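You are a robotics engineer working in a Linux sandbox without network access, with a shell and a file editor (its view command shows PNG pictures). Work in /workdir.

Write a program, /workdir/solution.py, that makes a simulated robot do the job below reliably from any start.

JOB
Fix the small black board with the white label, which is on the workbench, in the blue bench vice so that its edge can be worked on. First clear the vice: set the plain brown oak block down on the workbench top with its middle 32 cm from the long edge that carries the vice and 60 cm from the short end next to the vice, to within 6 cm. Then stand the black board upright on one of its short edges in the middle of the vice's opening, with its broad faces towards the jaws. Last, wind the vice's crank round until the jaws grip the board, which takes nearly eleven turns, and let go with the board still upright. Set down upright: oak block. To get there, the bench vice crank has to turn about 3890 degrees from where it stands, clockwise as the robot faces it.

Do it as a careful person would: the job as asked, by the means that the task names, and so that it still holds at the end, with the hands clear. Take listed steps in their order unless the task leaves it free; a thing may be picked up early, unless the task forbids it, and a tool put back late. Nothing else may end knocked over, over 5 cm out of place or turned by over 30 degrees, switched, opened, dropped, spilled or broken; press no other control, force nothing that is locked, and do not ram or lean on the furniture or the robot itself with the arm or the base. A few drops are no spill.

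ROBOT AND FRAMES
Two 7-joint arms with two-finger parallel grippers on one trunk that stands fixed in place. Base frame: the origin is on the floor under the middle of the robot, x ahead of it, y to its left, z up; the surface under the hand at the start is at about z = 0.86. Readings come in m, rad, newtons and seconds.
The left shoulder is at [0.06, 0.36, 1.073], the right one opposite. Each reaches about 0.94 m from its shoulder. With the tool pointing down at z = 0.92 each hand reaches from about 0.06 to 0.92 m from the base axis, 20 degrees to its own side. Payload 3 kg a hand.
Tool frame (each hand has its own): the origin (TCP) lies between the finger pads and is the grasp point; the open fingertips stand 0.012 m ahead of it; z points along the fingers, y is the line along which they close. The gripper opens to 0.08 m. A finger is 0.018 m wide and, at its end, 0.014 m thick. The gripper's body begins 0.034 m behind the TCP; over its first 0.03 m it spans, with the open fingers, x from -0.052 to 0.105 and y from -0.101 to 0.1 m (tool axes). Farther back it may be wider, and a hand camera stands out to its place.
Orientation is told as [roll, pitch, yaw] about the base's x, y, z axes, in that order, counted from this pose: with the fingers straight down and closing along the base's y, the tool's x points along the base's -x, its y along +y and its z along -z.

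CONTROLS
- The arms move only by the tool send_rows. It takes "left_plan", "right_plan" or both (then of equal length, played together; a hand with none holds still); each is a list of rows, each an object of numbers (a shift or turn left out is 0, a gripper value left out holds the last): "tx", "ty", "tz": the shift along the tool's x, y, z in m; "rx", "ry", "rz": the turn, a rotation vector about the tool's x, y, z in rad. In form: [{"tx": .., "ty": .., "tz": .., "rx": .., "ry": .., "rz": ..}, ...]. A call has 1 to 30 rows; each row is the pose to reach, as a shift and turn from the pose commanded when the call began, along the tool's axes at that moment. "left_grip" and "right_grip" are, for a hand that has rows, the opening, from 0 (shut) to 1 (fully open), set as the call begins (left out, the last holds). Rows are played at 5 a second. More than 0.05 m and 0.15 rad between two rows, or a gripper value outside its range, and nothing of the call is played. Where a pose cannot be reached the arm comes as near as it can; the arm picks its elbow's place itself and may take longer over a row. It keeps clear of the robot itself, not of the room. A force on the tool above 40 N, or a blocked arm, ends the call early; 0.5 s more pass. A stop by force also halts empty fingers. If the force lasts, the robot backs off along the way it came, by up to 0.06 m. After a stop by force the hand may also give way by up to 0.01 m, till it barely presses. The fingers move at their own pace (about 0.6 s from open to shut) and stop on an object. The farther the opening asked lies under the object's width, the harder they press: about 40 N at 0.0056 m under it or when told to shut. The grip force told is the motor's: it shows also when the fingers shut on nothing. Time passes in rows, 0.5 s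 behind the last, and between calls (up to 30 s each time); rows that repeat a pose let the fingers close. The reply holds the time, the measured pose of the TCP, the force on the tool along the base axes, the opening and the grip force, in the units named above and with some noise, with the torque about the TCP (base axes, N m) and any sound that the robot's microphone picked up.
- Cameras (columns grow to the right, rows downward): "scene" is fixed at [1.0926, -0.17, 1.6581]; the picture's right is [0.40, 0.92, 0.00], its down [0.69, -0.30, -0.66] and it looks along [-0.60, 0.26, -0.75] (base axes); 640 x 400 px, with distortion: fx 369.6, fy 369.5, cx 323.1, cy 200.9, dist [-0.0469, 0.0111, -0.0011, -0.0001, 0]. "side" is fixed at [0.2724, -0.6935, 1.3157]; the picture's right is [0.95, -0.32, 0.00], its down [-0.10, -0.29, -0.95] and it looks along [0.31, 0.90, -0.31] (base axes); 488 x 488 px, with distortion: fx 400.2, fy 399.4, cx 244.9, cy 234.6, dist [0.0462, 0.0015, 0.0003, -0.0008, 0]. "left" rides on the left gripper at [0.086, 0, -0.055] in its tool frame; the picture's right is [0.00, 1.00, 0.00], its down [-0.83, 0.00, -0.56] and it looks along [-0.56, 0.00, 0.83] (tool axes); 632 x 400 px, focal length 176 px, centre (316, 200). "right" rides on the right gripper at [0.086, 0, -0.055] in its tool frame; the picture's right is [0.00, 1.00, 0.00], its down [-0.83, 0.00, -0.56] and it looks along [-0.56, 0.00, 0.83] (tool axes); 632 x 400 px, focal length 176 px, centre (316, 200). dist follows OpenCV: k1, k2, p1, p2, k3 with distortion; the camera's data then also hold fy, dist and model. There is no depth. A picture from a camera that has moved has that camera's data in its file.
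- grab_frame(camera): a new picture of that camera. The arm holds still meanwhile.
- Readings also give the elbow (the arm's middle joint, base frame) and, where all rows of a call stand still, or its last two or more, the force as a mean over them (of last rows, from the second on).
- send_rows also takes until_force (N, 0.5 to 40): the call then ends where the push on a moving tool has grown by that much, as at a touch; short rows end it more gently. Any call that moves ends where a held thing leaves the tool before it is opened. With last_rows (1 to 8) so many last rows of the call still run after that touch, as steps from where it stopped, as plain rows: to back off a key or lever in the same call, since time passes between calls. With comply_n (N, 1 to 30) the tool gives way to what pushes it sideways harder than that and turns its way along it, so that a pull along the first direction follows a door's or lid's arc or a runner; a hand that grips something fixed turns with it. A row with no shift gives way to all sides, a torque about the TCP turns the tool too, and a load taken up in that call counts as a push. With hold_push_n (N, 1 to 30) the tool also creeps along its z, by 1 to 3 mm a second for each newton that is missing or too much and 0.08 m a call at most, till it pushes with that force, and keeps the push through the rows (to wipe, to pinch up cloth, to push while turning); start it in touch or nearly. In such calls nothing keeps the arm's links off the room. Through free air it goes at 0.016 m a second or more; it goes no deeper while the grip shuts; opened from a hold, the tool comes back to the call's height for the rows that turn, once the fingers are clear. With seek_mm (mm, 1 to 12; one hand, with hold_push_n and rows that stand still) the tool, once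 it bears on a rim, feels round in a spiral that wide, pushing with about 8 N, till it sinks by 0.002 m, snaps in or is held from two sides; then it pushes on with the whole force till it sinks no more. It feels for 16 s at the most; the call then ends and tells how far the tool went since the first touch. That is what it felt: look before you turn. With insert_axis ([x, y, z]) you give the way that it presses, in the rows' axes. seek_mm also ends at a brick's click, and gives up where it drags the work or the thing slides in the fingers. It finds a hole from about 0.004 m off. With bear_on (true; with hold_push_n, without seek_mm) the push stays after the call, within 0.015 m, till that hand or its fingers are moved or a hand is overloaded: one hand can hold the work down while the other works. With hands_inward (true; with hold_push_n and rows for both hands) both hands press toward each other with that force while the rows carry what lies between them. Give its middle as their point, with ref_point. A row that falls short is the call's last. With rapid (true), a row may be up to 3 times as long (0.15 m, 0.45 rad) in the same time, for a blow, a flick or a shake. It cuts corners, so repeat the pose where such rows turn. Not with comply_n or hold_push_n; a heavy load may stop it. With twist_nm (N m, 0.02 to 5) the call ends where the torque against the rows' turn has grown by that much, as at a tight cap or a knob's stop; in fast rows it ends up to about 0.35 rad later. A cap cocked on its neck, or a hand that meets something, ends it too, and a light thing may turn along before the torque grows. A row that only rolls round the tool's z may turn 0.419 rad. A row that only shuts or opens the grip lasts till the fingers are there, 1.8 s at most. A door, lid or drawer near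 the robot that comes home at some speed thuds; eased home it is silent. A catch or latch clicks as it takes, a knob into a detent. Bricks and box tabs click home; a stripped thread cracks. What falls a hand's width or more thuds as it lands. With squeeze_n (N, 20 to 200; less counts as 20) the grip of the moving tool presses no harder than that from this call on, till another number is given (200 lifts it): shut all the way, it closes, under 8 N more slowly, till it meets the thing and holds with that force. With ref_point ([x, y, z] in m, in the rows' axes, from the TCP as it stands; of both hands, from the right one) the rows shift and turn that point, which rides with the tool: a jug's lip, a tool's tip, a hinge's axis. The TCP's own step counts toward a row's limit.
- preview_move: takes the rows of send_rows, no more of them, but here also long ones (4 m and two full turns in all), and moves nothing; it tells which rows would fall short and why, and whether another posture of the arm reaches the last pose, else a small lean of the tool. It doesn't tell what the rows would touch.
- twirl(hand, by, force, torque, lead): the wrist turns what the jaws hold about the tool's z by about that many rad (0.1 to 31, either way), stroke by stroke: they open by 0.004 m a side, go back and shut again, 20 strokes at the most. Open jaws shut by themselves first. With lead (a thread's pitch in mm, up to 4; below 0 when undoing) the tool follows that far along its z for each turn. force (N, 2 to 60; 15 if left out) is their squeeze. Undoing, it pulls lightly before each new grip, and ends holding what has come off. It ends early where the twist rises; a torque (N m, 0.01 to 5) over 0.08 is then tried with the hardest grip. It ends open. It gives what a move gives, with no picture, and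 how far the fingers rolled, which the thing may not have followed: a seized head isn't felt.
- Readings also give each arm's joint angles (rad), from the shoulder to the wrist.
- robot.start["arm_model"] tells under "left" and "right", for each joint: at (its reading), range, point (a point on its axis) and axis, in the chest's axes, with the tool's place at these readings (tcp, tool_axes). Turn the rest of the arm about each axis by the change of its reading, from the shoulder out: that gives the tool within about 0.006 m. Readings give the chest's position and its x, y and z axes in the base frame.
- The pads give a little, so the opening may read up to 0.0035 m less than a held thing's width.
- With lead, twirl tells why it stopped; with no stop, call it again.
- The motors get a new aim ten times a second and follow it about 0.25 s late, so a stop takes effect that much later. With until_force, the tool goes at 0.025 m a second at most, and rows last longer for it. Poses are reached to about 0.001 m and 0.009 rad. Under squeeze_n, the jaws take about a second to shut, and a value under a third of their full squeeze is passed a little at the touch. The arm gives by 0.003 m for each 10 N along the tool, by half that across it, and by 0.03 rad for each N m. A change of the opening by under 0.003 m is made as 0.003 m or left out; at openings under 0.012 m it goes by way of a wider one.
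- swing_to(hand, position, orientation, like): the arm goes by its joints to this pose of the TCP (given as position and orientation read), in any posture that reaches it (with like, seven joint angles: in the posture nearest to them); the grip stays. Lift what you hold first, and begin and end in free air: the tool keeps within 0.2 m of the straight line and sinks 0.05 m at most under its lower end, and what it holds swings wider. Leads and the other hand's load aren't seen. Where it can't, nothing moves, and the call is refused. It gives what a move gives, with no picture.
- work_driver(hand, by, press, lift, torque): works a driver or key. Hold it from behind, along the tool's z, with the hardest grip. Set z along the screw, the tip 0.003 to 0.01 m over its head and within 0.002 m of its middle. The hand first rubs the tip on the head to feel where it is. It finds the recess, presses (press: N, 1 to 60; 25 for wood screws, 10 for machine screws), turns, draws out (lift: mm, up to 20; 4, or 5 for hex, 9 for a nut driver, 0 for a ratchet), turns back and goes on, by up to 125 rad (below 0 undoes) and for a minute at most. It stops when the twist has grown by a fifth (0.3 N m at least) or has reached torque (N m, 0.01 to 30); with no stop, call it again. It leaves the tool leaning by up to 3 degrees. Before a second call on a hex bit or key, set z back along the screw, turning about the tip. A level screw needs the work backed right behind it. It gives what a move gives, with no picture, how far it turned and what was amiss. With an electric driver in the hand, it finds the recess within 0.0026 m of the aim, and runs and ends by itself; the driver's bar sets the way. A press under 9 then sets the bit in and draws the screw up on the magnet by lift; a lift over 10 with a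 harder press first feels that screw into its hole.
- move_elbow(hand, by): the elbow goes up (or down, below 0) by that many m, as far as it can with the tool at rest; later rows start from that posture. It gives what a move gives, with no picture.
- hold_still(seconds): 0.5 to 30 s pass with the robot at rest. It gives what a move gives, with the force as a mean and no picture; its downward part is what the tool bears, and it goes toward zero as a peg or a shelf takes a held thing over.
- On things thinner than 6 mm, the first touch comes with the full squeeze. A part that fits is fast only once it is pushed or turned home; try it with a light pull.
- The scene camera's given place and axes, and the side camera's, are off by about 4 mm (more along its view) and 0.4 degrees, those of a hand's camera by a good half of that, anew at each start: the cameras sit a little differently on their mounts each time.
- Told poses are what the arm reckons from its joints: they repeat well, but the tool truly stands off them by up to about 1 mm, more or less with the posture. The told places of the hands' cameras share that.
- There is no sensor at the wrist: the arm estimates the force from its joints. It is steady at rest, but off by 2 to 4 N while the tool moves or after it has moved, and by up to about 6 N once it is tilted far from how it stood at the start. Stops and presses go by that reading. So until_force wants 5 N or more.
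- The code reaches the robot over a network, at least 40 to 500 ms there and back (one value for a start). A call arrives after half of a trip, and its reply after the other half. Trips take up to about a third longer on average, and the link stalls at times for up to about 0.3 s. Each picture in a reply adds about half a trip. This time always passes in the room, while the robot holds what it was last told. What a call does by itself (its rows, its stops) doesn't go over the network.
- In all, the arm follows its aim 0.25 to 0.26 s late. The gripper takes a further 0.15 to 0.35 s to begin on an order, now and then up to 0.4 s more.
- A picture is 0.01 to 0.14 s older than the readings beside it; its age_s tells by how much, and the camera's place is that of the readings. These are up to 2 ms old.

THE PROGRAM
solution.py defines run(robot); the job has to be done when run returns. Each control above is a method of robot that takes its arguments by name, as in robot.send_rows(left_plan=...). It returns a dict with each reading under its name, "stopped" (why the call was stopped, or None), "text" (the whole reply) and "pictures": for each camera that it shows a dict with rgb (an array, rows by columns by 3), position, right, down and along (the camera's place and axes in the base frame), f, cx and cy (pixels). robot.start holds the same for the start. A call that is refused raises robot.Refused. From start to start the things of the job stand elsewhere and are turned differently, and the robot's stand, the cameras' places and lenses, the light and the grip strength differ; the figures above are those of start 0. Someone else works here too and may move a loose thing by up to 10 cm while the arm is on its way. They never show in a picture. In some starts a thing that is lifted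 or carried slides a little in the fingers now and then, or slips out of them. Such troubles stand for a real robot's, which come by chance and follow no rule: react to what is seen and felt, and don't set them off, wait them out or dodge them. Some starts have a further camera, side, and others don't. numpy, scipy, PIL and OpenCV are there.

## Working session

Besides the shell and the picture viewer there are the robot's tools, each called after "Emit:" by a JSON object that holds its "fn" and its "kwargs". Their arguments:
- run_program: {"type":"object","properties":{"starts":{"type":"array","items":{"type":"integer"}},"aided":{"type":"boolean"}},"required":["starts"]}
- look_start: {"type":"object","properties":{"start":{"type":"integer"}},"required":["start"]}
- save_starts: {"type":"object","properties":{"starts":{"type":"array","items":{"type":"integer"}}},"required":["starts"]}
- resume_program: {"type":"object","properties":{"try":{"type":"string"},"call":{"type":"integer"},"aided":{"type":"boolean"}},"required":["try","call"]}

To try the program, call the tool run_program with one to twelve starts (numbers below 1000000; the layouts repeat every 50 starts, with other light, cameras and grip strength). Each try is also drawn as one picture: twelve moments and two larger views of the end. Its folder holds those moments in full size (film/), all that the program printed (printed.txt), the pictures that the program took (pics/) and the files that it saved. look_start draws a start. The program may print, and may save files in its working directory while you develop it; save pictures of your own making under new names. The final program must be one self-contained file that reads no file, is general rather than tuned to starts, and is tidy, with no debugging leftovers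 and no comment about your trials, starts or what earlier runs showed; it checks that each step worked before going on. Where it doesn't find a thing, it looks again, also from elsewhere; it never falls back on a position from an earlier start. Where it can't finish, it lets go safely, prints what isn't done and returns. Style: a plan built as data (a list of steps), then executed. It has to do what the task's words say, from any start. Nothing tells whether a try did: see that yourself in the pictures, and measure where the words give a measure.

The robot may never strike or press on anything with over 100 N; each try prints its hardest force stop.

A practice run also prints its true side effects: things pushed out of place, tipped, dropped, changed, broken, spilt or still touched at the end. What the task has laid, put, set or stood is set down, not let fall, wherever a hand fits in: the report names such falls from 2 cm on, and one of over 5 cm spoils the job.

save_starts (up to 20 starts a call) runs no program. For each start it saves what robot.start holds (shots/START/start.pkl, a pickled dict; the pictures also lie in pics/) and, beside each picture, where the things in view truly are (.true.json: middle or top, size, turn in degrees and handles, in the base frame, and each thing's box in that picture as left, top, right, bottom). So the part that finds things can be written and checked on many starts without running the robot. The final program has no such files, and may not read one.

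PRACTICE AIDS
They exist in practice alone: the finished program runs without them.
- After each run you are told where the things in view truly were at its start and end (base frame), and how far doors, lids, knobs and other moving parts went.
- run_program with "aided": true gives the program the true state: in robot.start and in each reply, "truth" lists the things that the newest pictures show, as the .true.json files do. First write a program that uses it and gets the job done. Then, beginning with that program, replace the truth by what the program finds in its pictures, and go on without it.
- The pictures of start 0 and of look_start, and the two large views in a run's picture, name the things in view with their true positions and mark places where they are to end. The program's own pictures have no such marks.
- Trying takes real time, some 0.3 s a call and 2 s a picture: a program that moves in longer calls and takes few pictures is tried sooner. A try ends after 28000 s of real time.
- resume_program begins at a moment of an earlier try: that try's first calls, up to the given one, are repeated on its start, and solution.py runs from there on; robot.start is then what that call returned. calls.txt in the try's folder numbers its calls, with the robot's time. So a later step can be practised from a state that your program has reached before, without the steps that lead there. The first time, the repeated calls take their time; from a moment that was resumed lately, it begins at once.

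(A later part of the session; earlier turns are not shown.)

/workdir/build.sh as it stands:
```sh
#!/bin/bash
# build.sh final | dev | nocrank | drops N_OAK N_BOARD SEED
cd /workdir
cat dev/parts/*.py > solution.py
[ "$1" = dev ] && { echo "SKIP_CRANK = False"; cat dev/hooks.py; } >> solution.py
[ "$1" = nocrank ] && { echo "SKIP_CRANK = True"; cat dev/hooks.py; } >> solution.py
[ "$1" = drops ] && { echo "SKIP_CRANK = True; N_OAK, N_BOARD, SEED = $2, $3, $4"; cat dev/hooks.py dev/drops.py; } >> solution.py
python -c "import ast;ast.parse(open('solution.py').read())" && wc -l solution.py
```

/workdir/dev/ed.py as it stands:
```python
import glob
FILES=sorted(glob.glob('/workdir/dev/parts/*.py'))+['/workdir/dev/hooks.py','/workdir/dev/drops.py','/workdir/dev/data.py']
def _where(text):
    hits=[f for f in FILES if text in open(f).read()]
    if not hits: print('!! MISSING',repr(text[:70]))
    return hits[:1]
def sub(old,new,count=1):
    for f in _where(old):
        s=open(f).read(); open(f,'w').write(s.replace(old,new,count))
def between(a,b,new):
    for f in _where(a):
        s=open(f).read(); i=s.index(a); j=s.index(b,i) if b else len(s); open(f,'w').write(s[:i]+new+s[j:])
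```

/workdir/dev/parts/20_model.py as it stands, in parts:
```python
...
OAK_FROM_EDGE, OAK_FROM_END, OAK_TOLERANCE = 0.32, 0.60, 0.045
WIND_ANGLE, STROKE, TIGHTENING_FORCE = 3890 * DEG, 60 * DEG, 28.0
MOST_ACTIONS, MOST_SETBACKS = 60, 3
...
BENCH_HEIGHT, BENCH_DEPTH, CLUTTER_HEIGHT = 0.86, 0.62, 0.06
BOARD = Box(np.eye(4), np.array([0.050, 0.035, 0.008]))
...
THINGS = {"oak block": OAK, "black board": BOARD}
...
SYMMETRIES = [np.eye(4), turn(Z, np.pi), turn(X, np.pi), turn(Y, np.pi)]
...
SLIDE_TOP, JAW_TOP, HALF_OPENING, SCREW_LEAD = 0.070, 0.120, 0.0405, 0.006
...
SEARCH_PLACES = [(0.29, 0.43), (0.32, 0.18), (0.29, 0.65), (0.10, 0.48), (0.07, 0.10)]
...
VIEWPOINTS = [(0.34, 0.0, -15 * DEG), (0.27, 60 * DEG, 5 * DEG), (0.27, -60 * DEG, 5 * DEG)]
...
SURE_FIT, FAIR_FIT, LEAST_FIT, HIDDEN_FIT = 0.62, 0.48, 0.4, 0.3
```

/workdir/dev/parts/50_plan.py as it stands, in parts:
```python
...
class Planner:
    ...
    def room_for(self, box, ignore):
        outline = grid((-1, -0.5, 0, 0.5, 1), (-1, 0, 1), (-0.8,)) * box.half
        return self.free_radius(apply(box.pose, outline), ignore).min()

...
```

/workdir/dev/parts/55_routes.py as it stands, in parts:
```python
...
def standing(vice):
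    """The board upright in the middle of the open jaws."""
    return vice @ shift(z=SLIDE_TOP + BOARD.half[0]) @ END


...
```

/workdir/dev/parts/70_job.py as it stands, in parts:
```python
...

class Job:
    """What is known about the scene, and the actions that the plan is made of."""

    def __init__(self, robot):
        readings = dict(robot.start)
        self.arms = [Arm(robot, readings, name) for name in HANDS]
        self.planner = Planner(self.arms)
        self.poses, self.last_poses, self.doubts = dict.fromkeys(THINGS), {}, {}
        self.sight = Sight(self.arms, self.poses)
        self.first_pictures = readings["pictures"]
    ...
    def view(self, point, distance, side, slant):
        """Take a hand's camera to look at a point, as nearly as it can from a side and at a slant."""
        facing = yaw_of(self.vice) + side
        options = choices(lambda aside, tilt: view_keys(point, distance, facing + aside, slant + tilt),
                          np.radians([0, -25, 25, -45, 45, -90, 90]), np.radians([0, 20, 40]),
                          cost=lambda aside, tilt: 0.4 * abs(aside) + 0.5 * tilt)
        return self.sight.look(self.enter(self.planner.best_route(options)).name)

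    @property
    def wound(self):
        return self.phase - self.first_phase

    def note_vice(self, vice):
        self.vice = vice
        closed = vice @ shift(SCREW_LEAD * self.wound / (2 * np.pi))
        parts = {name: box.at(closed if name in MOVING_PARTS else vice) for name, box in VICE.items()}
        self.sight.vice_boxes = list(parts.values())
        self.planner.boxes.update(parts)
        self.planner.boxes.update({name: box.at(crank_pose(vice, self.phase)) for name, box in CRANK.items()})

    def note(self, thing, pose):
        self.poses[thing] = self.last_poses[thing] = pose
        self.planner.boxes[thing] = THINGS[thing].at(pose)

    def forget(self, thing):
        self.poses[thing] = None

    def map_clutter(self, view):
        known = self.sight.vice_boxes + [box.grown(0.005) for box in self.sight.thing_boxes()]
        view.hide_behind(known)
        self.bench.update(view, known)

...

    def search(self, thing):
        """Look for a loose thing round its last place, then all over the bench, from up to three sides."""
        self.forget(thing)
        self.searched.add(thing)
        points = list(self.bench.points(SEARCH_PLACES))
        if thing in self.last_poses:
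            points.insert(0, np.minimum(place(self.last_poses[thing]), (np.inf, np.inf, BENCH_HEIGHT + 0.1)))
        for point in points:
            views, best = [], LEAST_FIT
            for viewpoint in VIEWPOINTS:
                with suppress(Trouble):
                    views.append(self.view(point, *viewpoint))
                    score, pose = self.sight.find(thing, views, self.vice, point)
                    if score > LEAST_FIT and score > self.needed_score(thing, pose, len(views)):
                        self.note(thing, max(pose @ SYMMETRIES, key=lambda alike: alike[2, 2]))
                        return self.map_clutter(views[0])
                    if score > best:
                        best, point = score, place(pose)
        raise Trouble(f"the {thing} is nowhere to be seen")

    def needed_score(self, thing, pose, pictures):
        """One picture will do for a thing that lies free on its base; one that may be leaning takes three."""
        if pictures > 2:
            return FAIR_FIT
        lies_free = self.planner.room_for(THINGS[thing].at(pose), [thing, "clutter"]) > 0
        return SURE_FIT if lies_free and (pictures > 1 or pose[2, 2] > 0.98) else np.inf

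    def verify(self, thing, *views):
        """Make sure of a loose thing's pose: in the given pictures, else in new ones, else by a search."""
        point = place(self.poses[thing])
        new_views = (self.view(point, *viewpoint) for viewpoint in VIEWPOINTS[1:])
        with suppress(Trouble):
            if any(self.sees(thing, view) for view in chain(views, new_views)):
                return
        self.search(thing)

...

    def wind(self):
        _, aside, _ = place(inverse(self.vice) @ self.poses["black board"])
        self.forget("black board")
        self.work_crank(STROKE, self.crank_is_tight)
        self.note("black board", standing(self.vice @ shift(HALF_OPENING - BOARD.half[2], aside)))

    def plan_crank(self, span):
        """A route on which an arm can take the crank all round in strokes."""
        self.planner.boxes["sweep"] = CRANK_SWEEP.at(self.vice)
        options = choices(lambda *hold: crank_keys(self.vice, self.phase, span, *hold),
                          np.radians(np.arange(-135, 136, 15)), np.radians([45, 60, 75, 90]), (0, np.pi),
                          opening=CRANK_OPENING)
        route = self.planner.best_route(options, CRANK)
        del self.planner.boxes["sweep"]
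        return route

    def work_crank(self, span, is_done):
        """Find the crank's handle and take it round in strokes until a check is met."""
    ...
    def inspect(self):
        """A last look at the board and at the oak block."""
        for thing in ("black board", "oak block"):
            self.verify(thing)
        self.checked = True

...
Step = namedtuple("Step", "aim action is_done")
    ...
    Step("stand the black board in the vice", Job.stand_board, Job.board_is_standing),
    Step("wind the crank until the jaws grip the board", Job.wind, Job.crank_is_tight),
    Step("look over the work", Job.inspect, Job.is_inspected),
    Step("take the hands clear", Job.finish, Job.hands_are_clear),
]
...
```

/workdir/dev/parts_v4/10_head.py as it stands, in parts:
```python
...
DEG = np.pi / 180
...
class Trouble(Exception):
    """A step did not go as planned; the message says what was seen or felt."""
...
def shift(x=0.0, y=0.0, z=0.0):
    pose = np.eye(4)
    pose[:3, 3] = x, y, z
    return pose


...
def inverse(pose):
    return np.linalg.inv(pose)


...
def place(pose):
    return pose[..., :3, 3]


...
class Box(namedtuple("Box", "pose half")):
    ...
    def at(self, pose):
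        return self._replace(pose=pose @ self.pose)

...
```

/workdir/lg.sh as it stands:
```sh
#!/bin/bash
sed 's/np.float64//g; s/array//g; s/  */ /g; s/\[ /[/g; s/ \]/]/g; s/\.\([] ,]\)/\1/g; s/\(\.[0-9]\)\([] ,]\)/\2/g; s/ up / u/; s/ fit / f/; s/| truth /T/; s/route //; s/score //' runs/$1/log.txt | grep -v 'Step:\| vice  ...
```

View /workdir/v/a.png

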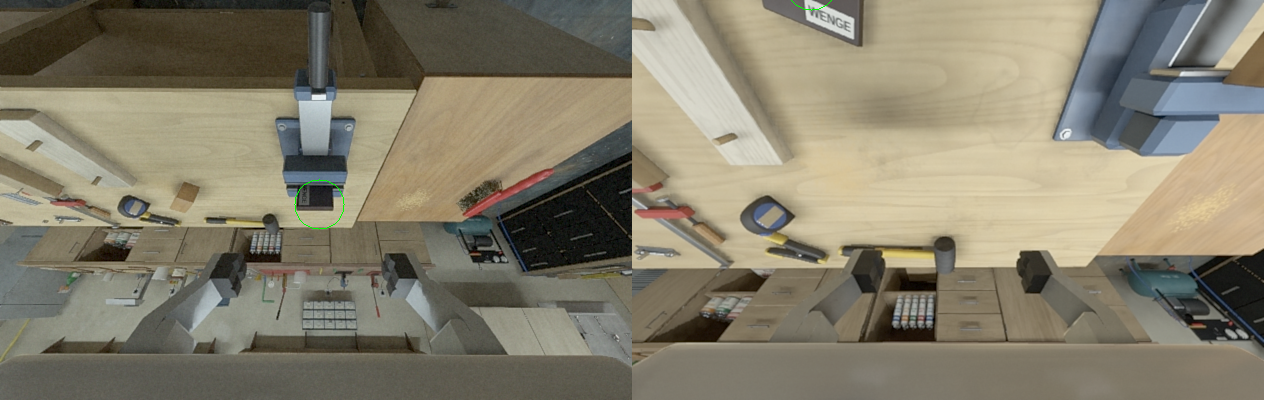

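```bash
cd /workdir; cat > /tmp/e.py <<'EOF'
import sys; sys.path.insert(0,'dev')
from ed import *
between('    def search(self, thing):','    def verify(self','''    def search(self, thing):
        """Look for a loose thing round its last place, then all over the bench; a sure find ends the search."""
        self.forget(thing)
        self.searched.add(thing)
        points, best = list(self.bench.points(SEARCH_PLACES)), Find(FAIR_FIT, None, None)
        if thing in self.last_poses:
            points.insert(0, np.minimum(place(self.last_poses[thing]), (np.inf, np.inf, BENCH_HEIGHT + 0.1)))
        for point in points:
            best = max(best, self.look_round(thing, point), key=lambda find: find.score)
            if best.score > SURE_FIT:
                break
        if best.pose is None:
            raise Trouble(f"the {thing} is nowhere to be seen")
        self.note(thing, max(best.pose @ SYMMETRIES, key=lambda alike: alike[2, 2]))
        self.map_clutter(best.view)

    def look_round(self, thing, point):
        """What pictures from two sides of a point show of a thing; from three, if it is unclear or may be leaning."""
        views, find, best_score = [], Find(0.0, None, None), LEAST_FIT
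        for viewpoint in VIEWPOINTS:
            with suppress(Trouble):
                views.append(self.view(point, *viewpoint))
                score, pose = self.sight.find(thing, views, self.vice, point)
                if len(views) > 1:
                    find = Find(score, pose, views[0])
                    if score > SURE_FIT and self.planner.room_for(THINGS[thing].at(pose), [thing, "clutter"]) > 0:
                        break
                if score > best_score:
                    best_score, point = score, place(pose)
        return find

''')
sub('''class Job:
''','''Find = namedtuple("Find", "score pose view")


class Job:
''')
between('    def wind(self):','    def plan_crank','''    def wind(self):
        """Wind the vice shut. The moving jaw pushes the board along, so it has to be looked at again."""
        ahead, aside, _ = place(inverse(self.vice) @ self.poses["black board"])
        self.checked = False
        try:
            self.work_crank(STROKE, self.crank_is_tight)
        finally:
            farthest = HALF_OPENING - BOARD.half[2]
            pushed = min(max(ahead, self.jaw_travel - farthest), farthest)
            self.note("black board", standing(self.vice @ shift(pushed, aside)))

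''')
sub('''    def note_vice(self, vice):''','''    @property
    def jaw_travel(self):
        return SCREW_LEAD * self.wound / (2 * np.pi)

    def note_vice(self, vice):''')
sub('closed = vice @ shift(SCREW_LEAD * self.wound / (2 * np.pi))','closed = vice @ shift(self.jaw_travel)')
sub('''    Step("wind the crank until the jaws grip the board", Job.wind, Job.crank_is_tight),
    Step("look over the work", Job.inspect, Job.is_inspected),
''','''    Step("see that both stand right, before and after winding", Job.inspect, Job.is_inspected),
    Step("wind the crank until the jaws grip the board", Job.wind, Job.crank_is_tight),
''')
sub('''        """A last look at the board and at the oak block."""
''','')
sub('60 * DEG, 28.0','60 * DEG, 22.0')
EOF
python /tmp/e.py; ./build.sh dev; grep -n 'tight\|checked' dev/parts/70_job.py; awk 'length>120' dev/parts/*.py
```

```text
1762 solution.py
21:        self.tight = self.checked = self.parked = False
385:            self.tight = self.checked = False
436:        self.checked = False
438:            self.work_crank(STROKE, self.crank_is_tight)
488:        self.tight = bool(stopped)
499:        self.checked = True
530:    def crank_is_tight(self):
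531:        return self.tight
534:        return self.checked
546:    Step("wind the crank until the jaws grip the board", Job.wind, Job.crank_is_tight),
```

Emit:
{"fn": "run_program", "kwargs": {"starts": [73,102,105,111,118,119], "aided": true}}

```text
start 73: the program ran to its end; ended at 606 s after 276 calls; force stops 0; side effects: none; picture: runs/018_start73/film.png
truly, at the start (base frame, m): oak block for the vice middle [0.785, -0.049, 1.01], turned -45.0 degrees; assembly bench middle [0.332, -0.827, 0.43], turned -45.0 degrees; finish sample middle [0.595, -0.289, 0.868], turned -75.0 degrees; vice throat top [0.785, -0.049, 0.93], turned -45.0 degrees; bench vice crank middle [0.639, 0.034, 0.9], turned to 0.0 degrees (shut 0.0, open 4680.0); drawer side with dowels first dowel middle [0.375, -0.46, 0.901], slid to 0.0 (shut 0.0, open 0.016); drawer side with dowels second dowel middle [0.46, -0.544, 0.901], slid to 0.0 (shut 0.0, open 0.016); bench vice moving jaw middle [0.742, -0.007, 0.939], slid to 0.0 (shut 0.0, open 0.078); drawer side with dowels middle [0.417, -0.502, 0.875], turned -45.0 degrees; tape measure middle [0.537, -0.707, 0.893], turned -25.0 degrees
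truly, at the end (base frame, m): oak block for the vice middle [0.649, -0.506, 0.89], turned -90.0 degrees; assembly bench middle [0.332, -0.827, 0.43], turned -45.0 degrees; finish sample middle [0.807, -0.073, 0.98], turned -135.0 degrees; vice throat top [0.785, -0.049, 0.93], turned -45.0 degrees; bench vice crank middle [0.673, 0.067, 0.944], turned to 3865.7 degrees (shut 0.0, open 4680.0); batten with started nails third nail middle [0.308, -0.753, 0.913], slid to 0.0 (shut 0.0, open 0.02); batten with started nails second nail middle [0.251, -0.696, 0.913], slid to 0.0 (shut 0.0, open 0.02); batten with started nails first nail middle [0.195, -0.64, 0.913], slid to 0.0 (shut 0.0, open 0.02); batten with started nails middle [0.251, -0.696, 0.88], turned -45.0 degrees; first bar clamp spindle middle [0.381, -0.848, 0.872], slid to 0.0 (shut 0.0, open 0.02); bar clamp middle [0.414, -0.93, 0.872], turned -45.0 degrees; first bar clamp sliding jaw middle [0.366, -0.883, 0.872], slid to -0.0 (shut 0.0, open 0.16); first bar clamp screw handle middle [0.442, -0.909, 0.872], turned to 0.0 degrees (shut 0.0, open 2880.0); first butt hinge leaf middle [0.25, -0.99, 0.861], turned to 0.0 degrees (shut 0.0, open 175.0); digital level middle [0.049, -0.87, 0.885], turned -45.0 degrees; butt hinge middle [0.233, -1.015, 0.864], turned -35.0 degrees
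truly, parts that move: bench vice crank turns from 0 (shut) to 4680 (open) degrees: 0 at the start, 0 to 3865.7 on the way, 3865.7 at the end; drawer side with dowels first dowel slides from 0 (shut) to 16 (open) mm: 0 at the start, 0 to 0 on the way, 0 at the end; drawer side with dowels second dowel slides from 0 (shut) to 16 (open) mm: 0 at the start, 0 to 0 on the way, 0 at the end; bench vice moving jaw slides from 0 (shut) to 78 (open) mm: 0 at the start, 0 to 64.4 on the way, 64.4 at the end; batten with started nails third nail slides from 0 (shut) to 20 (open) mm: 0 at the start, 0 to 0 on the way, 0 at the end; batten with started nails second nail slides from 0 (shut) to 20 (open) mm: 0 at the start, 0 to 0 on the way, 0 at the end; batten with started nails first nail slides from 0 (shut) to 20 (open) mm: 0 at the start, 0 to 0 on the way, 0 at the end; first bar clamp sliding jaw slides from 0 (shut) to 160 (open) mm: -0 at the start, -0 to -0 on the way, -0 at the end
The board stands gripped in the vice, an

start 102: the program ran to its end; ended at 1100 s after 454 calls; force stops 0; side effects: none; picture: runs/018_start102/film.png
truly, at the start (base frame, m): oak block for the vice middle [0.59, 0.22, 1.01], turned 0.0 degrees; assembly bench middle [0.82, -0.65, 0.43], turned 0.0 degrees; finish sample middle [0.906, 0.189, 0.868], turned 84.0 degrees; vice throat top [0.59, 0.22, 0.93], turned 0.0 degrees; bench vice crank middle [0.428, 0.176, 0.9], turned to 0.0 degrees (shut 0.0, open 4680.0); bench vice moving jaw middle [0.529, 0.22, 0.939], slid to 0.0 (shut 0.0, open 0.078); drawer side with dowels first dowel middle [0.59, -0.36, 0.901], slid to 0.0 (shut 0.0, open 0.016); drawer side with dowels middle [0.65, -0.36, 0.875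], turned 0.0 degrees; drawer side with dowels second dowel middle [0.71, -0.36, 0.901], slid to 0.0 (shut 0.0, open 0.016)
truly, at the end (base frame, m): oak block for the vice middle [0.814, -0.204, 0.89], turned 0.0 degrees; assembly bench middle [0.82, -0.65, 0.43], turned 0.0 degrees; finish sample middle [0.622, 0.219, 0.98], turned 90.0 degrees; vice throat top [0.59, 0.22, 0.93], turned 0.0 degrees; bench vice crank middle [0.428, 0.223, 0.944], turned to 3865.5 degrees (shut 0.0, open 4680.0)
truly, parts that move: bench vice crank turns from 0 (shut) to 4680 (open) degrees: 0 at the start, 0 to 3865.5 on the way, 3865.5 at the end; bench vice moving jaw slides from 0 (shut) to 78 (open) mm: 0 at the start, 0 to 64.4 on the way, 64.4 at the end; drawer side with dowels first dowel slides from 0 (shut) to 16 (open) mm: 0 at the start, 0 to 0 on the way, 0 at the end; drawer side with dowels second dowel slides from 0 (shut) to 16 (open) mm: 0 at the start, 0 to 0 on the way, 0 at the end; batten with started nails first nail slides from 0 (shut) to 20 (open) mm: 0 at the start, 0 to 0 on the way, 0 at the end; first bar clamp spindle slides from 0 (shut) to 20 (open) mm: 0 at the start, 0 to 0 on the way, 0 at the end; first bar clamp sliding jaw slides from 0 (shut) to 160 (open) mm: -0 at the start, -0 to -0 on the way, -0 at the end; batten with started nails third nail slides from 0 (shut) to 20 (open) mm: 0 at the start, 0 to 0 on the way, 0 at the end
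The board stands gripped in the vice, an

start 105: the program ran to its end; ended at 668 s after 277 calls; force stops 0; side effects: none; picture: runs/018_start105/film.png
truly, at the start (base frame, m): oak block for the vice middle [0.59, 0.27, 1.01], turned 0.0 degrees; assembly bench middle [0.82, -0.6, 0.43], turned 0.0 degrees; finish sample middle [0.659, -0.014, 0.868], turned -134.0 degrees; vice throat top [0.59, 0.27, 0.93], turned 0.0 degrees; bench vice crank middle [0.428, 0.226, 0.9], turned to 0.0 degrees (shut 0.0, open 4680.0); bench vice moving jaw middle [0.529, 0.27, 0.939], slid to 0.0 (shut 0.0, open 0.078); drawer side with dowels first dowel middle [0.59, -0.31, 0.901], slid to 0.0 (shut 0.0, open 0.016); drawer side with dowels second dowel middle [0.71, -0.31, 0.901], slid to 0.0 (shut 0.0, open 0.016); drawer side with dowels middle [0.65, -0.31, 0.875], turned 0.0 degrees
truly, at the end (base frame, m): oak block for the vice middle [0.813, -0.154, 0.89], turned -1.0 degrees; assembly bench middle [0.82, -0.6, 0.43], turned 0.0 degrees; finish sample middle [0.622, 0.27, 0.98], turned 91.0 degrees; vice throat top [0.59, 0.27, 0.93], turned 0.0 degrees; bench vice crank middle [0.428, 0.274, 0.944], turned to 3865.0 degrees (shut 0.0, open 4680.0)
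truly, parts that move: bench vice crank turns from 0 (shut) to 4680 (open) degrees: 0 at the start, 0 to 3865.1 on the way, 3865 at the end; bench vice moving jaw slides from 0 (shut) to 78 (open) mm: 0 at the start, 0 to 64.4 on the way, 64.4 at the end; drawer side with dowels first dowel slides from 0 (shut) to 16 (open) mm: 0 at the start, 0 to 0 on the way, 0 at the end; drawer side with dowels second dowel slides from 0 (shut) to 16 (open) mm: 0 at the start, 0 to 0 on the way, 0 at the end; batten with started nails first nail slides from 0 (shut) to 20 (open) mm: 0 at the start, 0 to 0 on the way, 0 at the end; batten with started nails second nail slides from 0 (shut) to 20 (open) mm: 0 at the start, 0 to 0 on the way, 0 at the end; batten with started nails third nail slides from 0 (shut) to 20 (open) mm: 0 at the start, 0 to 0 on the way, 0 at the end; first bar clamp spindle slides from 0 (shut) to 20 (open) mm: 0 at the start, 0 to 0 on the way, 0 at the end
The board stands gripped in the vice, an

start 111: the program ran to its end; ended at 706 s after 293 calls; force stops 0; side effects: none; picture: runs/018_start111/film.png
truly, at the start (base frame, m): oak block for the vice middle [0.59, 0.22, 1.01], turned 0.0 degrees; assembly bench middle [0.82, -0.65, 0.43], turned 0.0 degrees; finish sample middle [0.56, -0.179, 0.868], turned 70.0 degrees; vice throat top [0.59, 0.22, 0.93], turned 0.0 degrees; bench vice crank middle [0.428, 0.176, 0.9], turned to 0.0 degrees (shut 0.0, open 4680.0); drawer side with dowels first dowel middle [0.59, -0.36, 0.901], slid to 0.0 (shut 0.0, open 0.016); bench vice moving jaw middle [0.529, 0.22, 0.939], slid to 0.0 (shut 0.0, open 0.078); drawer side with dowels second dowel middle [0.71, -0.36, 0.901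], slid to 0.0 (shut 0.0, open 0.016); drawer side with dowels middle [0.65, -0.36, 0.875], turned 0.0 degrees; tape measure middle [0.88, -0.42, 0.893], turned 20.0 degrees
truly, at the end (base frame, m): oak block for the vice middle [0.812, -0.204, 0.89], turned 0.0 degrees; assembly bench middle [0.82, -0.65, 0.43], turned 0.0 degrees; finish sample middle [0.622, 0.219, 0.98], turned -90.0 degrees; vice throat top [0.59, 0.22, 0.93], turned 0.0 degrees; bench vice crank middle [0.428, 0.223, 0.944], turned to 3865.7 degrees (shut 0.0, open 4680.0)
truly, parts that move: bench vice crank turns from 0 (shut) to 4680 (open) degrees: 0 at the start, 0 to 3865.8 on the way, 3865.7 at the end; drawer side with dowels first dowel slides from 0 (shut) to 16 (open) mm: 0 at the start, 0 to 0 on the way, 0 at the end; bench vice moving jaw slides from 0 (shut) to 78 (open) mm: 0 at the start, 0 to 64.4 on the way, 64.4 at the end; drawer side with dowels second dowel slides from 0 (shut) to 16 (open) mm: 0 at the start, 0 to 0 on the way, 0 at the end; batten with started nails first nail slides from 0 (shut) to 20 (open) mm: 0 at the start, 0 to 0 on the way, 0 at the end; batten with started nails second nail slides from 0 (shut) to 20 (open) mm: 0 at the start, 0 to 0 on the way, 0 at the end; first bar clamp spindle slides from 0 (shut) to 20 (open) mm: 0 at the start, 0 to 0 on the way, 0 at the end; first bar clamp sliding jaw slides from 0 (shut) to 160 (open) mm: -0 at the start, -0 to -0 on the way, -0 at the end
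The board stands gripped in the vice, an

start 118: the program ran to its end; ended at 750 s after 299 calls; force stops 0; side effects: none; picture: runs/018_start118/film.png
truly, at the start (base frame, m): oak block for the vice middle [0.59, 0.22, 1.01], turned 0.0 degrees; assembly bench middle [0.82, -0.65, 0.43], turned 0.0 degrees; finish sample middle [0.795, -0.074, 0.868], turned -136.0 degrees; vice throat top [0.59, 0.22, 0.93], turned 0.0 degrees; bench vice crank middle [0.428, 0.176, 0.9], turned to 0.0 degrees (shut 0.0, open 4680.0); bench vice moving jaw middle [0.529, 0.22, 0.939], slid to 0.0 (shut 0.0, open 0.078); drawer side with dowels first dowel middle [0.59, -0.36, 0.901], slid to 0.0 (shut 0.0, open 0.016)
truly, at the end (base frame, m): oak block for the vice middle [0.816, -0.203, 0.89], turned 0.0 degrees; assembly bench middle [0.82, -0.65, 0.43], turned 0.0 degrees; finish sample middle [0.622, 0.219, 0.98], turned 90.0 degrees; vice throat top [0.59, 0.22, 0.93], turned 0.0 degrees; bench vice crank middle [0.428, 0.222, 0.944], turned to 3866.9 degrees (shut 0.0, open 4680.0); batten with started nails first nail middle [0.59, -0.615, 0.913], slid to 0.0 (shut 0.0, open 0.02)
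truly, parts that move: bench vice crank turns from 0 (shut) to 4680 (open) degrees: 0 at the start, 0 to 3866.9 on the way, 3866.9 at the end; bench vice moving jaw slides from 0 (shut) to 78 (open) mm: 0 at the start, 0 to 64.4 on the way, 64.4 at the end; drawer side with dowels first dowel slides from 0 (shut) to 16 (open) mm: 0 at the start, 0 to 0 on the way, 0 at the end; batten with started nails first nail slides from 0 (shut) to 20 (open) mm: 0 at the start, 0 to 0 on the way, 0 at the end; batten with started nails second nail slides from 0 (shut) to 20 (open) mm: 0 at the start, 0 to 0 on the way, 0 at the end; drawer side with dowels second dowel slides from 0 (shut) to 16 (open) mm: 0 at the start, 0 to 0 on the way, 0 at the end; first bar clamp spindle slides from 0 (shut) to 20 (open) mm: 0 at the start, 0 to 0 on the way, 0 at the end; first bar clamp sliding jaw slides from 0 (shut) to 160 (open) mm: -0 at the start, -0 to -0 on the way, -0 at the end
The board stands gripped in the vice, an

start 119: the program ran to its end; ended at 858 s after 377 calls; force stops 0; side effects: none; picture: runs/018_start119/film.png
truly, at the start (base frame, m): oak block for the vice middle [0.59, 0.22, 1.01], turned 0.0 degrees; assembly bench middle [0.82, -0.65, 0.43], turned 0.0 degrees; finish sample middle [0.892, 0.095, 0.868], turned -162.0 degrees; vice throat top [0.59, 0.22, 0.93], turned 0.0 degrees; bench vice crank middle [0.428, 0.176, 0.9], turned to 0.0 degrees (shut 0.0, open 4680.0); bench vice moving jaw middle [0.529, 0.22, 0.939], slid to 0.0 (shut 0.0, open 0.078); drawer side with dowels first dowel middle [0.59, -0.36, 0.901], slid to 0.0 (shut 0.0, open 0.016); drawer side with dowels second dowel middle [0.71, -0.36, 0.901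], slid to 0.0 (shut 0.0, open 0.016); drawer side with dowels middle [0.65, -0.36, 0.875], turned 0.0 degrees
truly, at the end (base frame, m): oak block for the vice middle [0.814, -0.204, 0.89], turned 0.0 degrees; assembly bench middle [0.82, -0.65, 0.43], turned 0.0 degrees; finish sample middle [0.622, 0.22, 0.98], turned -90.0 degrees; vice throat top [0.59, 0.22, 0.93], turned 0.0 degrees; bench vice crank middle [0.428, 0.223, 0.944], turned to 3866.1 degrees (shut 0.0, open 4680.0)
truly, parts that move: bench vice crank turns from 0 (shut) to 4680 (open) degrees: 0 at the start, 0 to 3866.2 on the way, 3866.1 at the end; bench vice moving jaw slides from 0 (shut) to 78 (open) mm: 0 at the start, 0 to 64.4 on the way, 64.4 at the end; drawer side with dowels first dowel slides from 0 (shut) to 16 (open) mm: 0 at the start, 0 to 0 on the way, 0 at the end; drawer side with dowels second dowel slides from 0 (shut) to 16 (open) mm: 0 at the start, 0 to 0 on the way, 0 at the end; batten with started nails second nail slides from 0 (shut) to 20 (open) mm: 0 at the start, 0 to 0 on the way, 0 at the end; batten with started nails third nail slides from 0 (shut) to 20 (open) mm: 0 at the start, 0 to 0 on the way, 0 at the end; first bar clamp spindle slides from 0 (shut) to 20 (open) mm: 0 at the start, 0 to 0 on the way, 0 at the end; first bar clamp sliding jaw slides from 0 (shut) to 160 (open) mm: -0 at the start, -0 to -0 on the way, -0 at the end
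The board stands gripped in the vice, an
```

```bash
cd /workdir; for s in 73 105 111 118; do echo == $s; W=125 ./lg.sh 018_start$s | grep 'Trouble\|FAIL\|grain' ; done; for s in 102 119; do echo == $s; W=135 ./lg.sh 018_start$s | grep -v 'set down\|held g\| check g'; done
```

```text
== 73
 74 Trouble: the fingers shut to 0 mm instead of on the black board
== 105
== 111
== 118
 177 Trouble: the right arm could not swing over (it found no way there; nothing moved)
 186 Trouble: no clear way was found for the right arm
== 102
 9 phase -2 0.0
 12 find1 g3 bla [316 -33 8] u[0 0 1] f0.62 T[316 -31 8] tilt 0 err 2 dyaw -1.3
 15 find2 g4 bla [315 -34 8] u[0 0 1] f0.58 T[316 -31 8] tilt 0 err 4 dyaw -2.8
 20 find3 g5 bla [315 -33 8] u[0 0 1] f0.58 T[316 -31 8] tilt 0 err 2 dyaw -0.9
 29 find1 g6 bla [319 -32 8] u[0 0 1] f0.68 T[316 -31 8] tilt 0 err 3 dyaw 0.0
 32 find2 g7 bla [315 -32 8] u[0 0 1] f0.61 T[316 -31 8] tilt 0 err 1 dyaw -1.4
 37 find3 g8 bla [316 -32 8] u[0 0 1] f0.62 T[316 -31 8] tilt 0 err 1 dyaw 0.2
 52 find1 g9 bla [321 -660 8] u[0 0 1] f0.49 T[316 -31 8] tilt 0 err 629 BIG dyaw 63.9
 56 find2 g10 bla [470 -664 8] u[0 0 1] f0.39 T[316 -31 8] tilt 0 err 651 BIG dyaw 46.9
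 62 find3 g11 bla [451 -664 8] u[0 0 1] f0.41 T[316 -31 8] tilt 0 err 647 BIG dyaw -38.3
 69 find1 g12 bla [-13 -543 50] u[1 0 0] f0.42 T[316 -31 8] tilt 0 err 610 BIG dyaw 5.1
 73 find2 g13 bla [303 -650 35] u[0 1 0] f0.38 T[316 -31 8] tilt 0 err 619 BIG dyaw 84.0
 79 find3 g14 bla [-14 -587 23] u[-0.27 0.02 0.96] f0.45 T[316 -31 8] tilt 0 err 646 BIG dyaw 6.8
 95 find1 g15 bla [315 -30 8] u[0 0 1] f0.61 T[316 -31 8] tilt 0 err 1 dyaw -2.3
 100 find2 g16 bla [315 -31 8] u[0 0 1] f0.57 T[316 -31 8] tilt 0 err 1 dyaw -0.8
 105 find3 g17 bla [315 -32 8] u[0 0 1] f0.59 T[316 -31 8] tilt 0 err 1 dyaw 0.0
 105 carry/move_oak right 0.18 (([228, -424, 30]), 0)
 163 slide/stand_board left 0.04 [[[257, -93, 8], [199, -154, 8]], 1, -0.26, 0.02]
 203 find1 g21 bla [173 -226 8] u[0 0 1] f0.78 T[173 -226 8] tilt 0 err 1 dyaw 0.4
 218 find2 g22 bla [173 -225 8] u[0 0 1] f0.80 T[173 -226 8] tilt 0 err 0 dyaw -0.1
 218 carry/stand_board right -0.21 (([-1, -1, 120]), 95)
 236 stop right stopped in row 5 (right hand): the held thing left the tool; [167 -259 82] 0.0118 []
 236 Trouble: the right arm ended 3 mm short (stopped in row 5 (right hand): the held thing left the tool; the commanded pose is now th
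 244 find1 g24 bla [171 -229 8] u[0 0 1] f0.89 T[171 -228 8] tilt 0 err 1 dyaw -0.2
 248 find2 g25 bla [171 -227 8] u[0 0 1] f0.86 T[171 -228 8] tilt 0 err 0 dyaw -0.1
 248 carry/stand_board right -0.35 (([-1, -1, 120]), 94)
 270 stop right stopped in row 18 (right hand): the held thing left the tool [70 -120 222] 0 ['heard: thud']
 270 Trouble: the right arm ended 143 mm short (stopped in row 18 (right hand): the held thing left the tool; the commanded pose is now
 275 stop right [68 -120 315] 0.0301 ['right hand out of reach, approached as far as the arm can: row 5 (row 5: the arm is stretc']
 280 find1 g27 bla [135 -285 8] u[0 0 1] f0.90 T[134 -283 8] tilt 0 err 2 dyaw 0.1
 285 find2 g28 bla [134 -283 8] u[0 0 1] f0.85 T[134 -283 8] tilt 0 err 1 dyaw 0.2
 285 carry/stand_board right -0.13 (([-1, -1, 120]), -112)
 300 stop right stopped in row 4 (right hand): the held thing left the tool; [120 -249 68] 0.0224 []
 300 Trouble: the right arm ended 16 mm short (stopped in row 4 (right hand): the held thing left the tool; the commanded pose is now t
 316 find1 g30 bla [133 -282 8] u[0 0 1] f0.81 T[135 -282 8] tilt 0 err 1 dyaw -0.2
 330 find2 g31 bla [134 -282 8] u[0 0 1] f0.80 T[135 -282 8] tilt 0 err 0 dyaw 0.2
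 330 carry/stand_board right -0.43 (([-1, -1, 120]), -113)
 348 stop right stopped in row 5 (right hand): the held thing left the tool; [120 -249 84] 0.0595 []
 348 Trouble: the right arm ended 1 mm short (stopped in row 5 (right hand): the held thing left the tool; the commanded pose is now th
 363 find1 g33 bla [133 -281 8] u[0 0 1] f0.82 T[134 -281 8] tilt 0 err 1 dyaw 1.0
 375 find2 g34 bla [133 -281 8] u[0 0 1] f0.82 T[134 -281 8] tilt 0 err 0 dyaw 0.3
 375 slide/stand_board right 0.27 [[[144, -292, 8], [154, -304, 8]], 5.59, 0, 0]
 404 find1 g36 bla [153 -302 8] u[0 0 1] f0.85 T[154 -302 8] tilt 0 err 0 dyaw -0.5
 407 find2 g37 bla [153 -302 8] u[0 0 1] f0.83 T[154 -302 8] tilt 0 err 0 dyaw -0.5
 407 carry/stand_board right -0.13 (([-1, -1, 120]), -112)
 427 stop right stopped in row 16 (right hand): the held thing left the tool [73 -143 178] 0 []
 427 Trouble: the right arm ended 170 mm short (stopped in row 16 (right hand): the held thing left the tool; the commanded pose is now
 437 find1 g39 bla [130 -118 8] u[0 0 1] f0.80 T[127 -118 16] tilt 14 err 8 BIG
 442 find2 g40 bla [127 -119 8] u[0 0 1] f0.56 T[127 -118 16] tilt 14 err 8 BIG
 453 find3 g41 bla [126 -120 16] u[0.02 0.29 -0.96] f0.74 T[127 -118 16] tilt 14 err 2 
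 453 slide/drag right 0.16 [[[141, -163, 10], [154, -204, 10]], 1, 0.26, 0]
 492 find1 g43 bla [140 -163 8] u[0 0 1] f0.83 T[141 -164 8] tilt 0 err 0 dyaw 0.3
 495 find2 g44 bla [140 -163 8] u[0 0 1] f0.81 T[141 -164 8] tilt 0 err 0 dyaw 0.2
 495 carry/stand_board left -0.32 (([-1, -1, 120]), -28)
 559 work_crank/wind right -0.08 [0.79, 1.31, 3.14]
 573 phase -4 0.0
1100 The board stands gripped in the vice, and the oak block is at its place.
== 119
 8 phase -2 0.0
 11 find1 g3 bla [302 -126 8] u[0 0 1] f0.78 T[302 -125 8] tilt 0 err 1 dyaw -0.3
 14 find2 g4 bla [301 -125 8] u[0 0 1] f0.76 T[302 -125 8] tilt 0 err 0 dyaw 0.2
 14 carry/move_oak right 0.18 (([224, -424, 30]), -1)
 50 stop right stopped in row 3 (right hand): the held thing left the tool; [2 -0 201] 0.0288 []
 50 Trouble: the right arm ended 1 mm short (stopped in row 3 (right hand): the held thing left the tool; the commanded pose is now the
 65 find1 g6 oak [1 -0 150] u[0 0 1] f0.71 T[0 0 150] tilt 0 err 1 dyaw -0.2
 69 find2 g7 oak [0 0 150] u[0 0 1] f0.70 T[0 0 150] tilt 0 err 0 dyaw 0.8
 73 grain g8 22 u1 tilt 0
 73 carry/move_oak right 0.16 (([224, -424, 30]), 1)
 112 stop right stopped in row 11 (right hand): the held thing left the tool [59 -171 156] 0 ['heard: thud']
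 112 Trouble: the right arm ended 311 mm short (stopped in row 11 (right hand): the held thing left the tool; the commanded pose is now
 127 find1 g10 oak [51 -171 30] u[0 0 1] f0.74 T[51 -172 30] tilt 0 err 0 dyaw -1.3
 130 find2 g11 oak [51 -171 30] u[0 0 1] f0.74 T[51 -172 30] tilt 0 err 0 dyaw 0.8
 133 grain g12 22 u1 tilt 0
 133 carry/move_oak right -0.08 (([224, -424, 30]), -11)
 190 grain g15 27 u1 tilt 0
 190 slide/stand_board left -0.12 [[[272, -165, 8], [242, -205, 8]], 5.24, 0.44, 0.02]
 225 find1 g17 bla [240 -204 8] u[0 0 1] f0.76 T[240 -204 8] tilt 0 err 1 dyaw 0.8
 234 find2 g18 bla [240 -204 8] u[0 0 1] f0.81 T[240 -204 8] tilt 0 err 0 dyaw 0.7
 234 carry/stand_board right -0.26 (([-1, 0, 120]), 110)
 252 stop right stopped in row 4 (right hand): the held thing left the tool; [228 -237 68] 0.0252 []
 252 Trouble: the right arm ended 17 mm short (stopped in row 4 (right hand): the held thing left the tool; the commanded pose is now t
 261 find1 g20 bla [243 -207 8] u[0 0 1] f0.80 T[243 -206 8] tilt 0 err 1 dyaw 0.1
 265 find2 g21 bla [243 -207 8] u[0 0 1] f0.82 T[243 -206 8] tilt 0 err 1 dyaw -0.3
 265 slide/stand_board right 0.16 [[[220, -206, 8], [197, -204, 8]], 5.93, 0.44, 0]
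 292 find1 g23 bla [200 -206 8] u[0 0 1] f0.87 T[200 -205 8] tilt 0 err 1 dyaw 0.6
 295 find2 g24 bla [199 -205 8] u[0 0 1] f0.85 T[200 -205 8] tilt 0 err 0 dyaw -0.3
 295 carry/stand_board right -0.23 (([-1, 0, 120]), 112)
 354 work_crank/wind right -0.07 [0.79, 1.31, 3.14]
 368 phase -1 0.0
 858 The board stands gripped in the vice, and the oak block is at its place.
```

```bash
cd /workdir; ls; cat build.sh; wc -l dev/parts/*.py; grep -n -i -E "trouble|could not|no clear" runs/018_start118/log.txt | head -20
```

```text
build.sh
common.py
dev
lg.sh
pics
runs
shots
solution.py
start0
v
#!/bin/bash
# build.sh final | dev | nocrank | drops N_OAK N_BOARD SEED
cd /workdir
cat dev/parts/*.py > solution.py
[ "$1" = dev ] && { echo "SKIP_CRANK = False"; cat dev/hooks.py; } >> solution.py
[ "$1" = nocrank ] && { echo "SKIP_CRANK = True"; cat dev/hooks.py; } >> solution.py
[ "$1" = drops ] && { echo "SKIP_CRANK = True; N_OAK, N_BOARD, SEED = $2, $3, $4"; cat dev/hooks.py dev/drops.py; } >> solution.py
python -c "import ast;ast.parse(open('solution.py').read())" && wc -l solution.py
  135 dev/parts/10_head.py
   81 dev/parts/20_model.py
   68 dev/parts/30_kin.py
   82 dev/parts/40_robot.py
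  167 dev/parts/50_plan.py
  157 dev/parts/55_routes.py
  184 dev/parts/60_view.py
  221 dev/parts/65_sight.py
  567 dev/parts/70_job.py
 1662 total
37: 177 Trouble: the right arm could not swing over (it found no way there; nothing moved)
45: 186 Trouble: no clear way was found for the right arm
```

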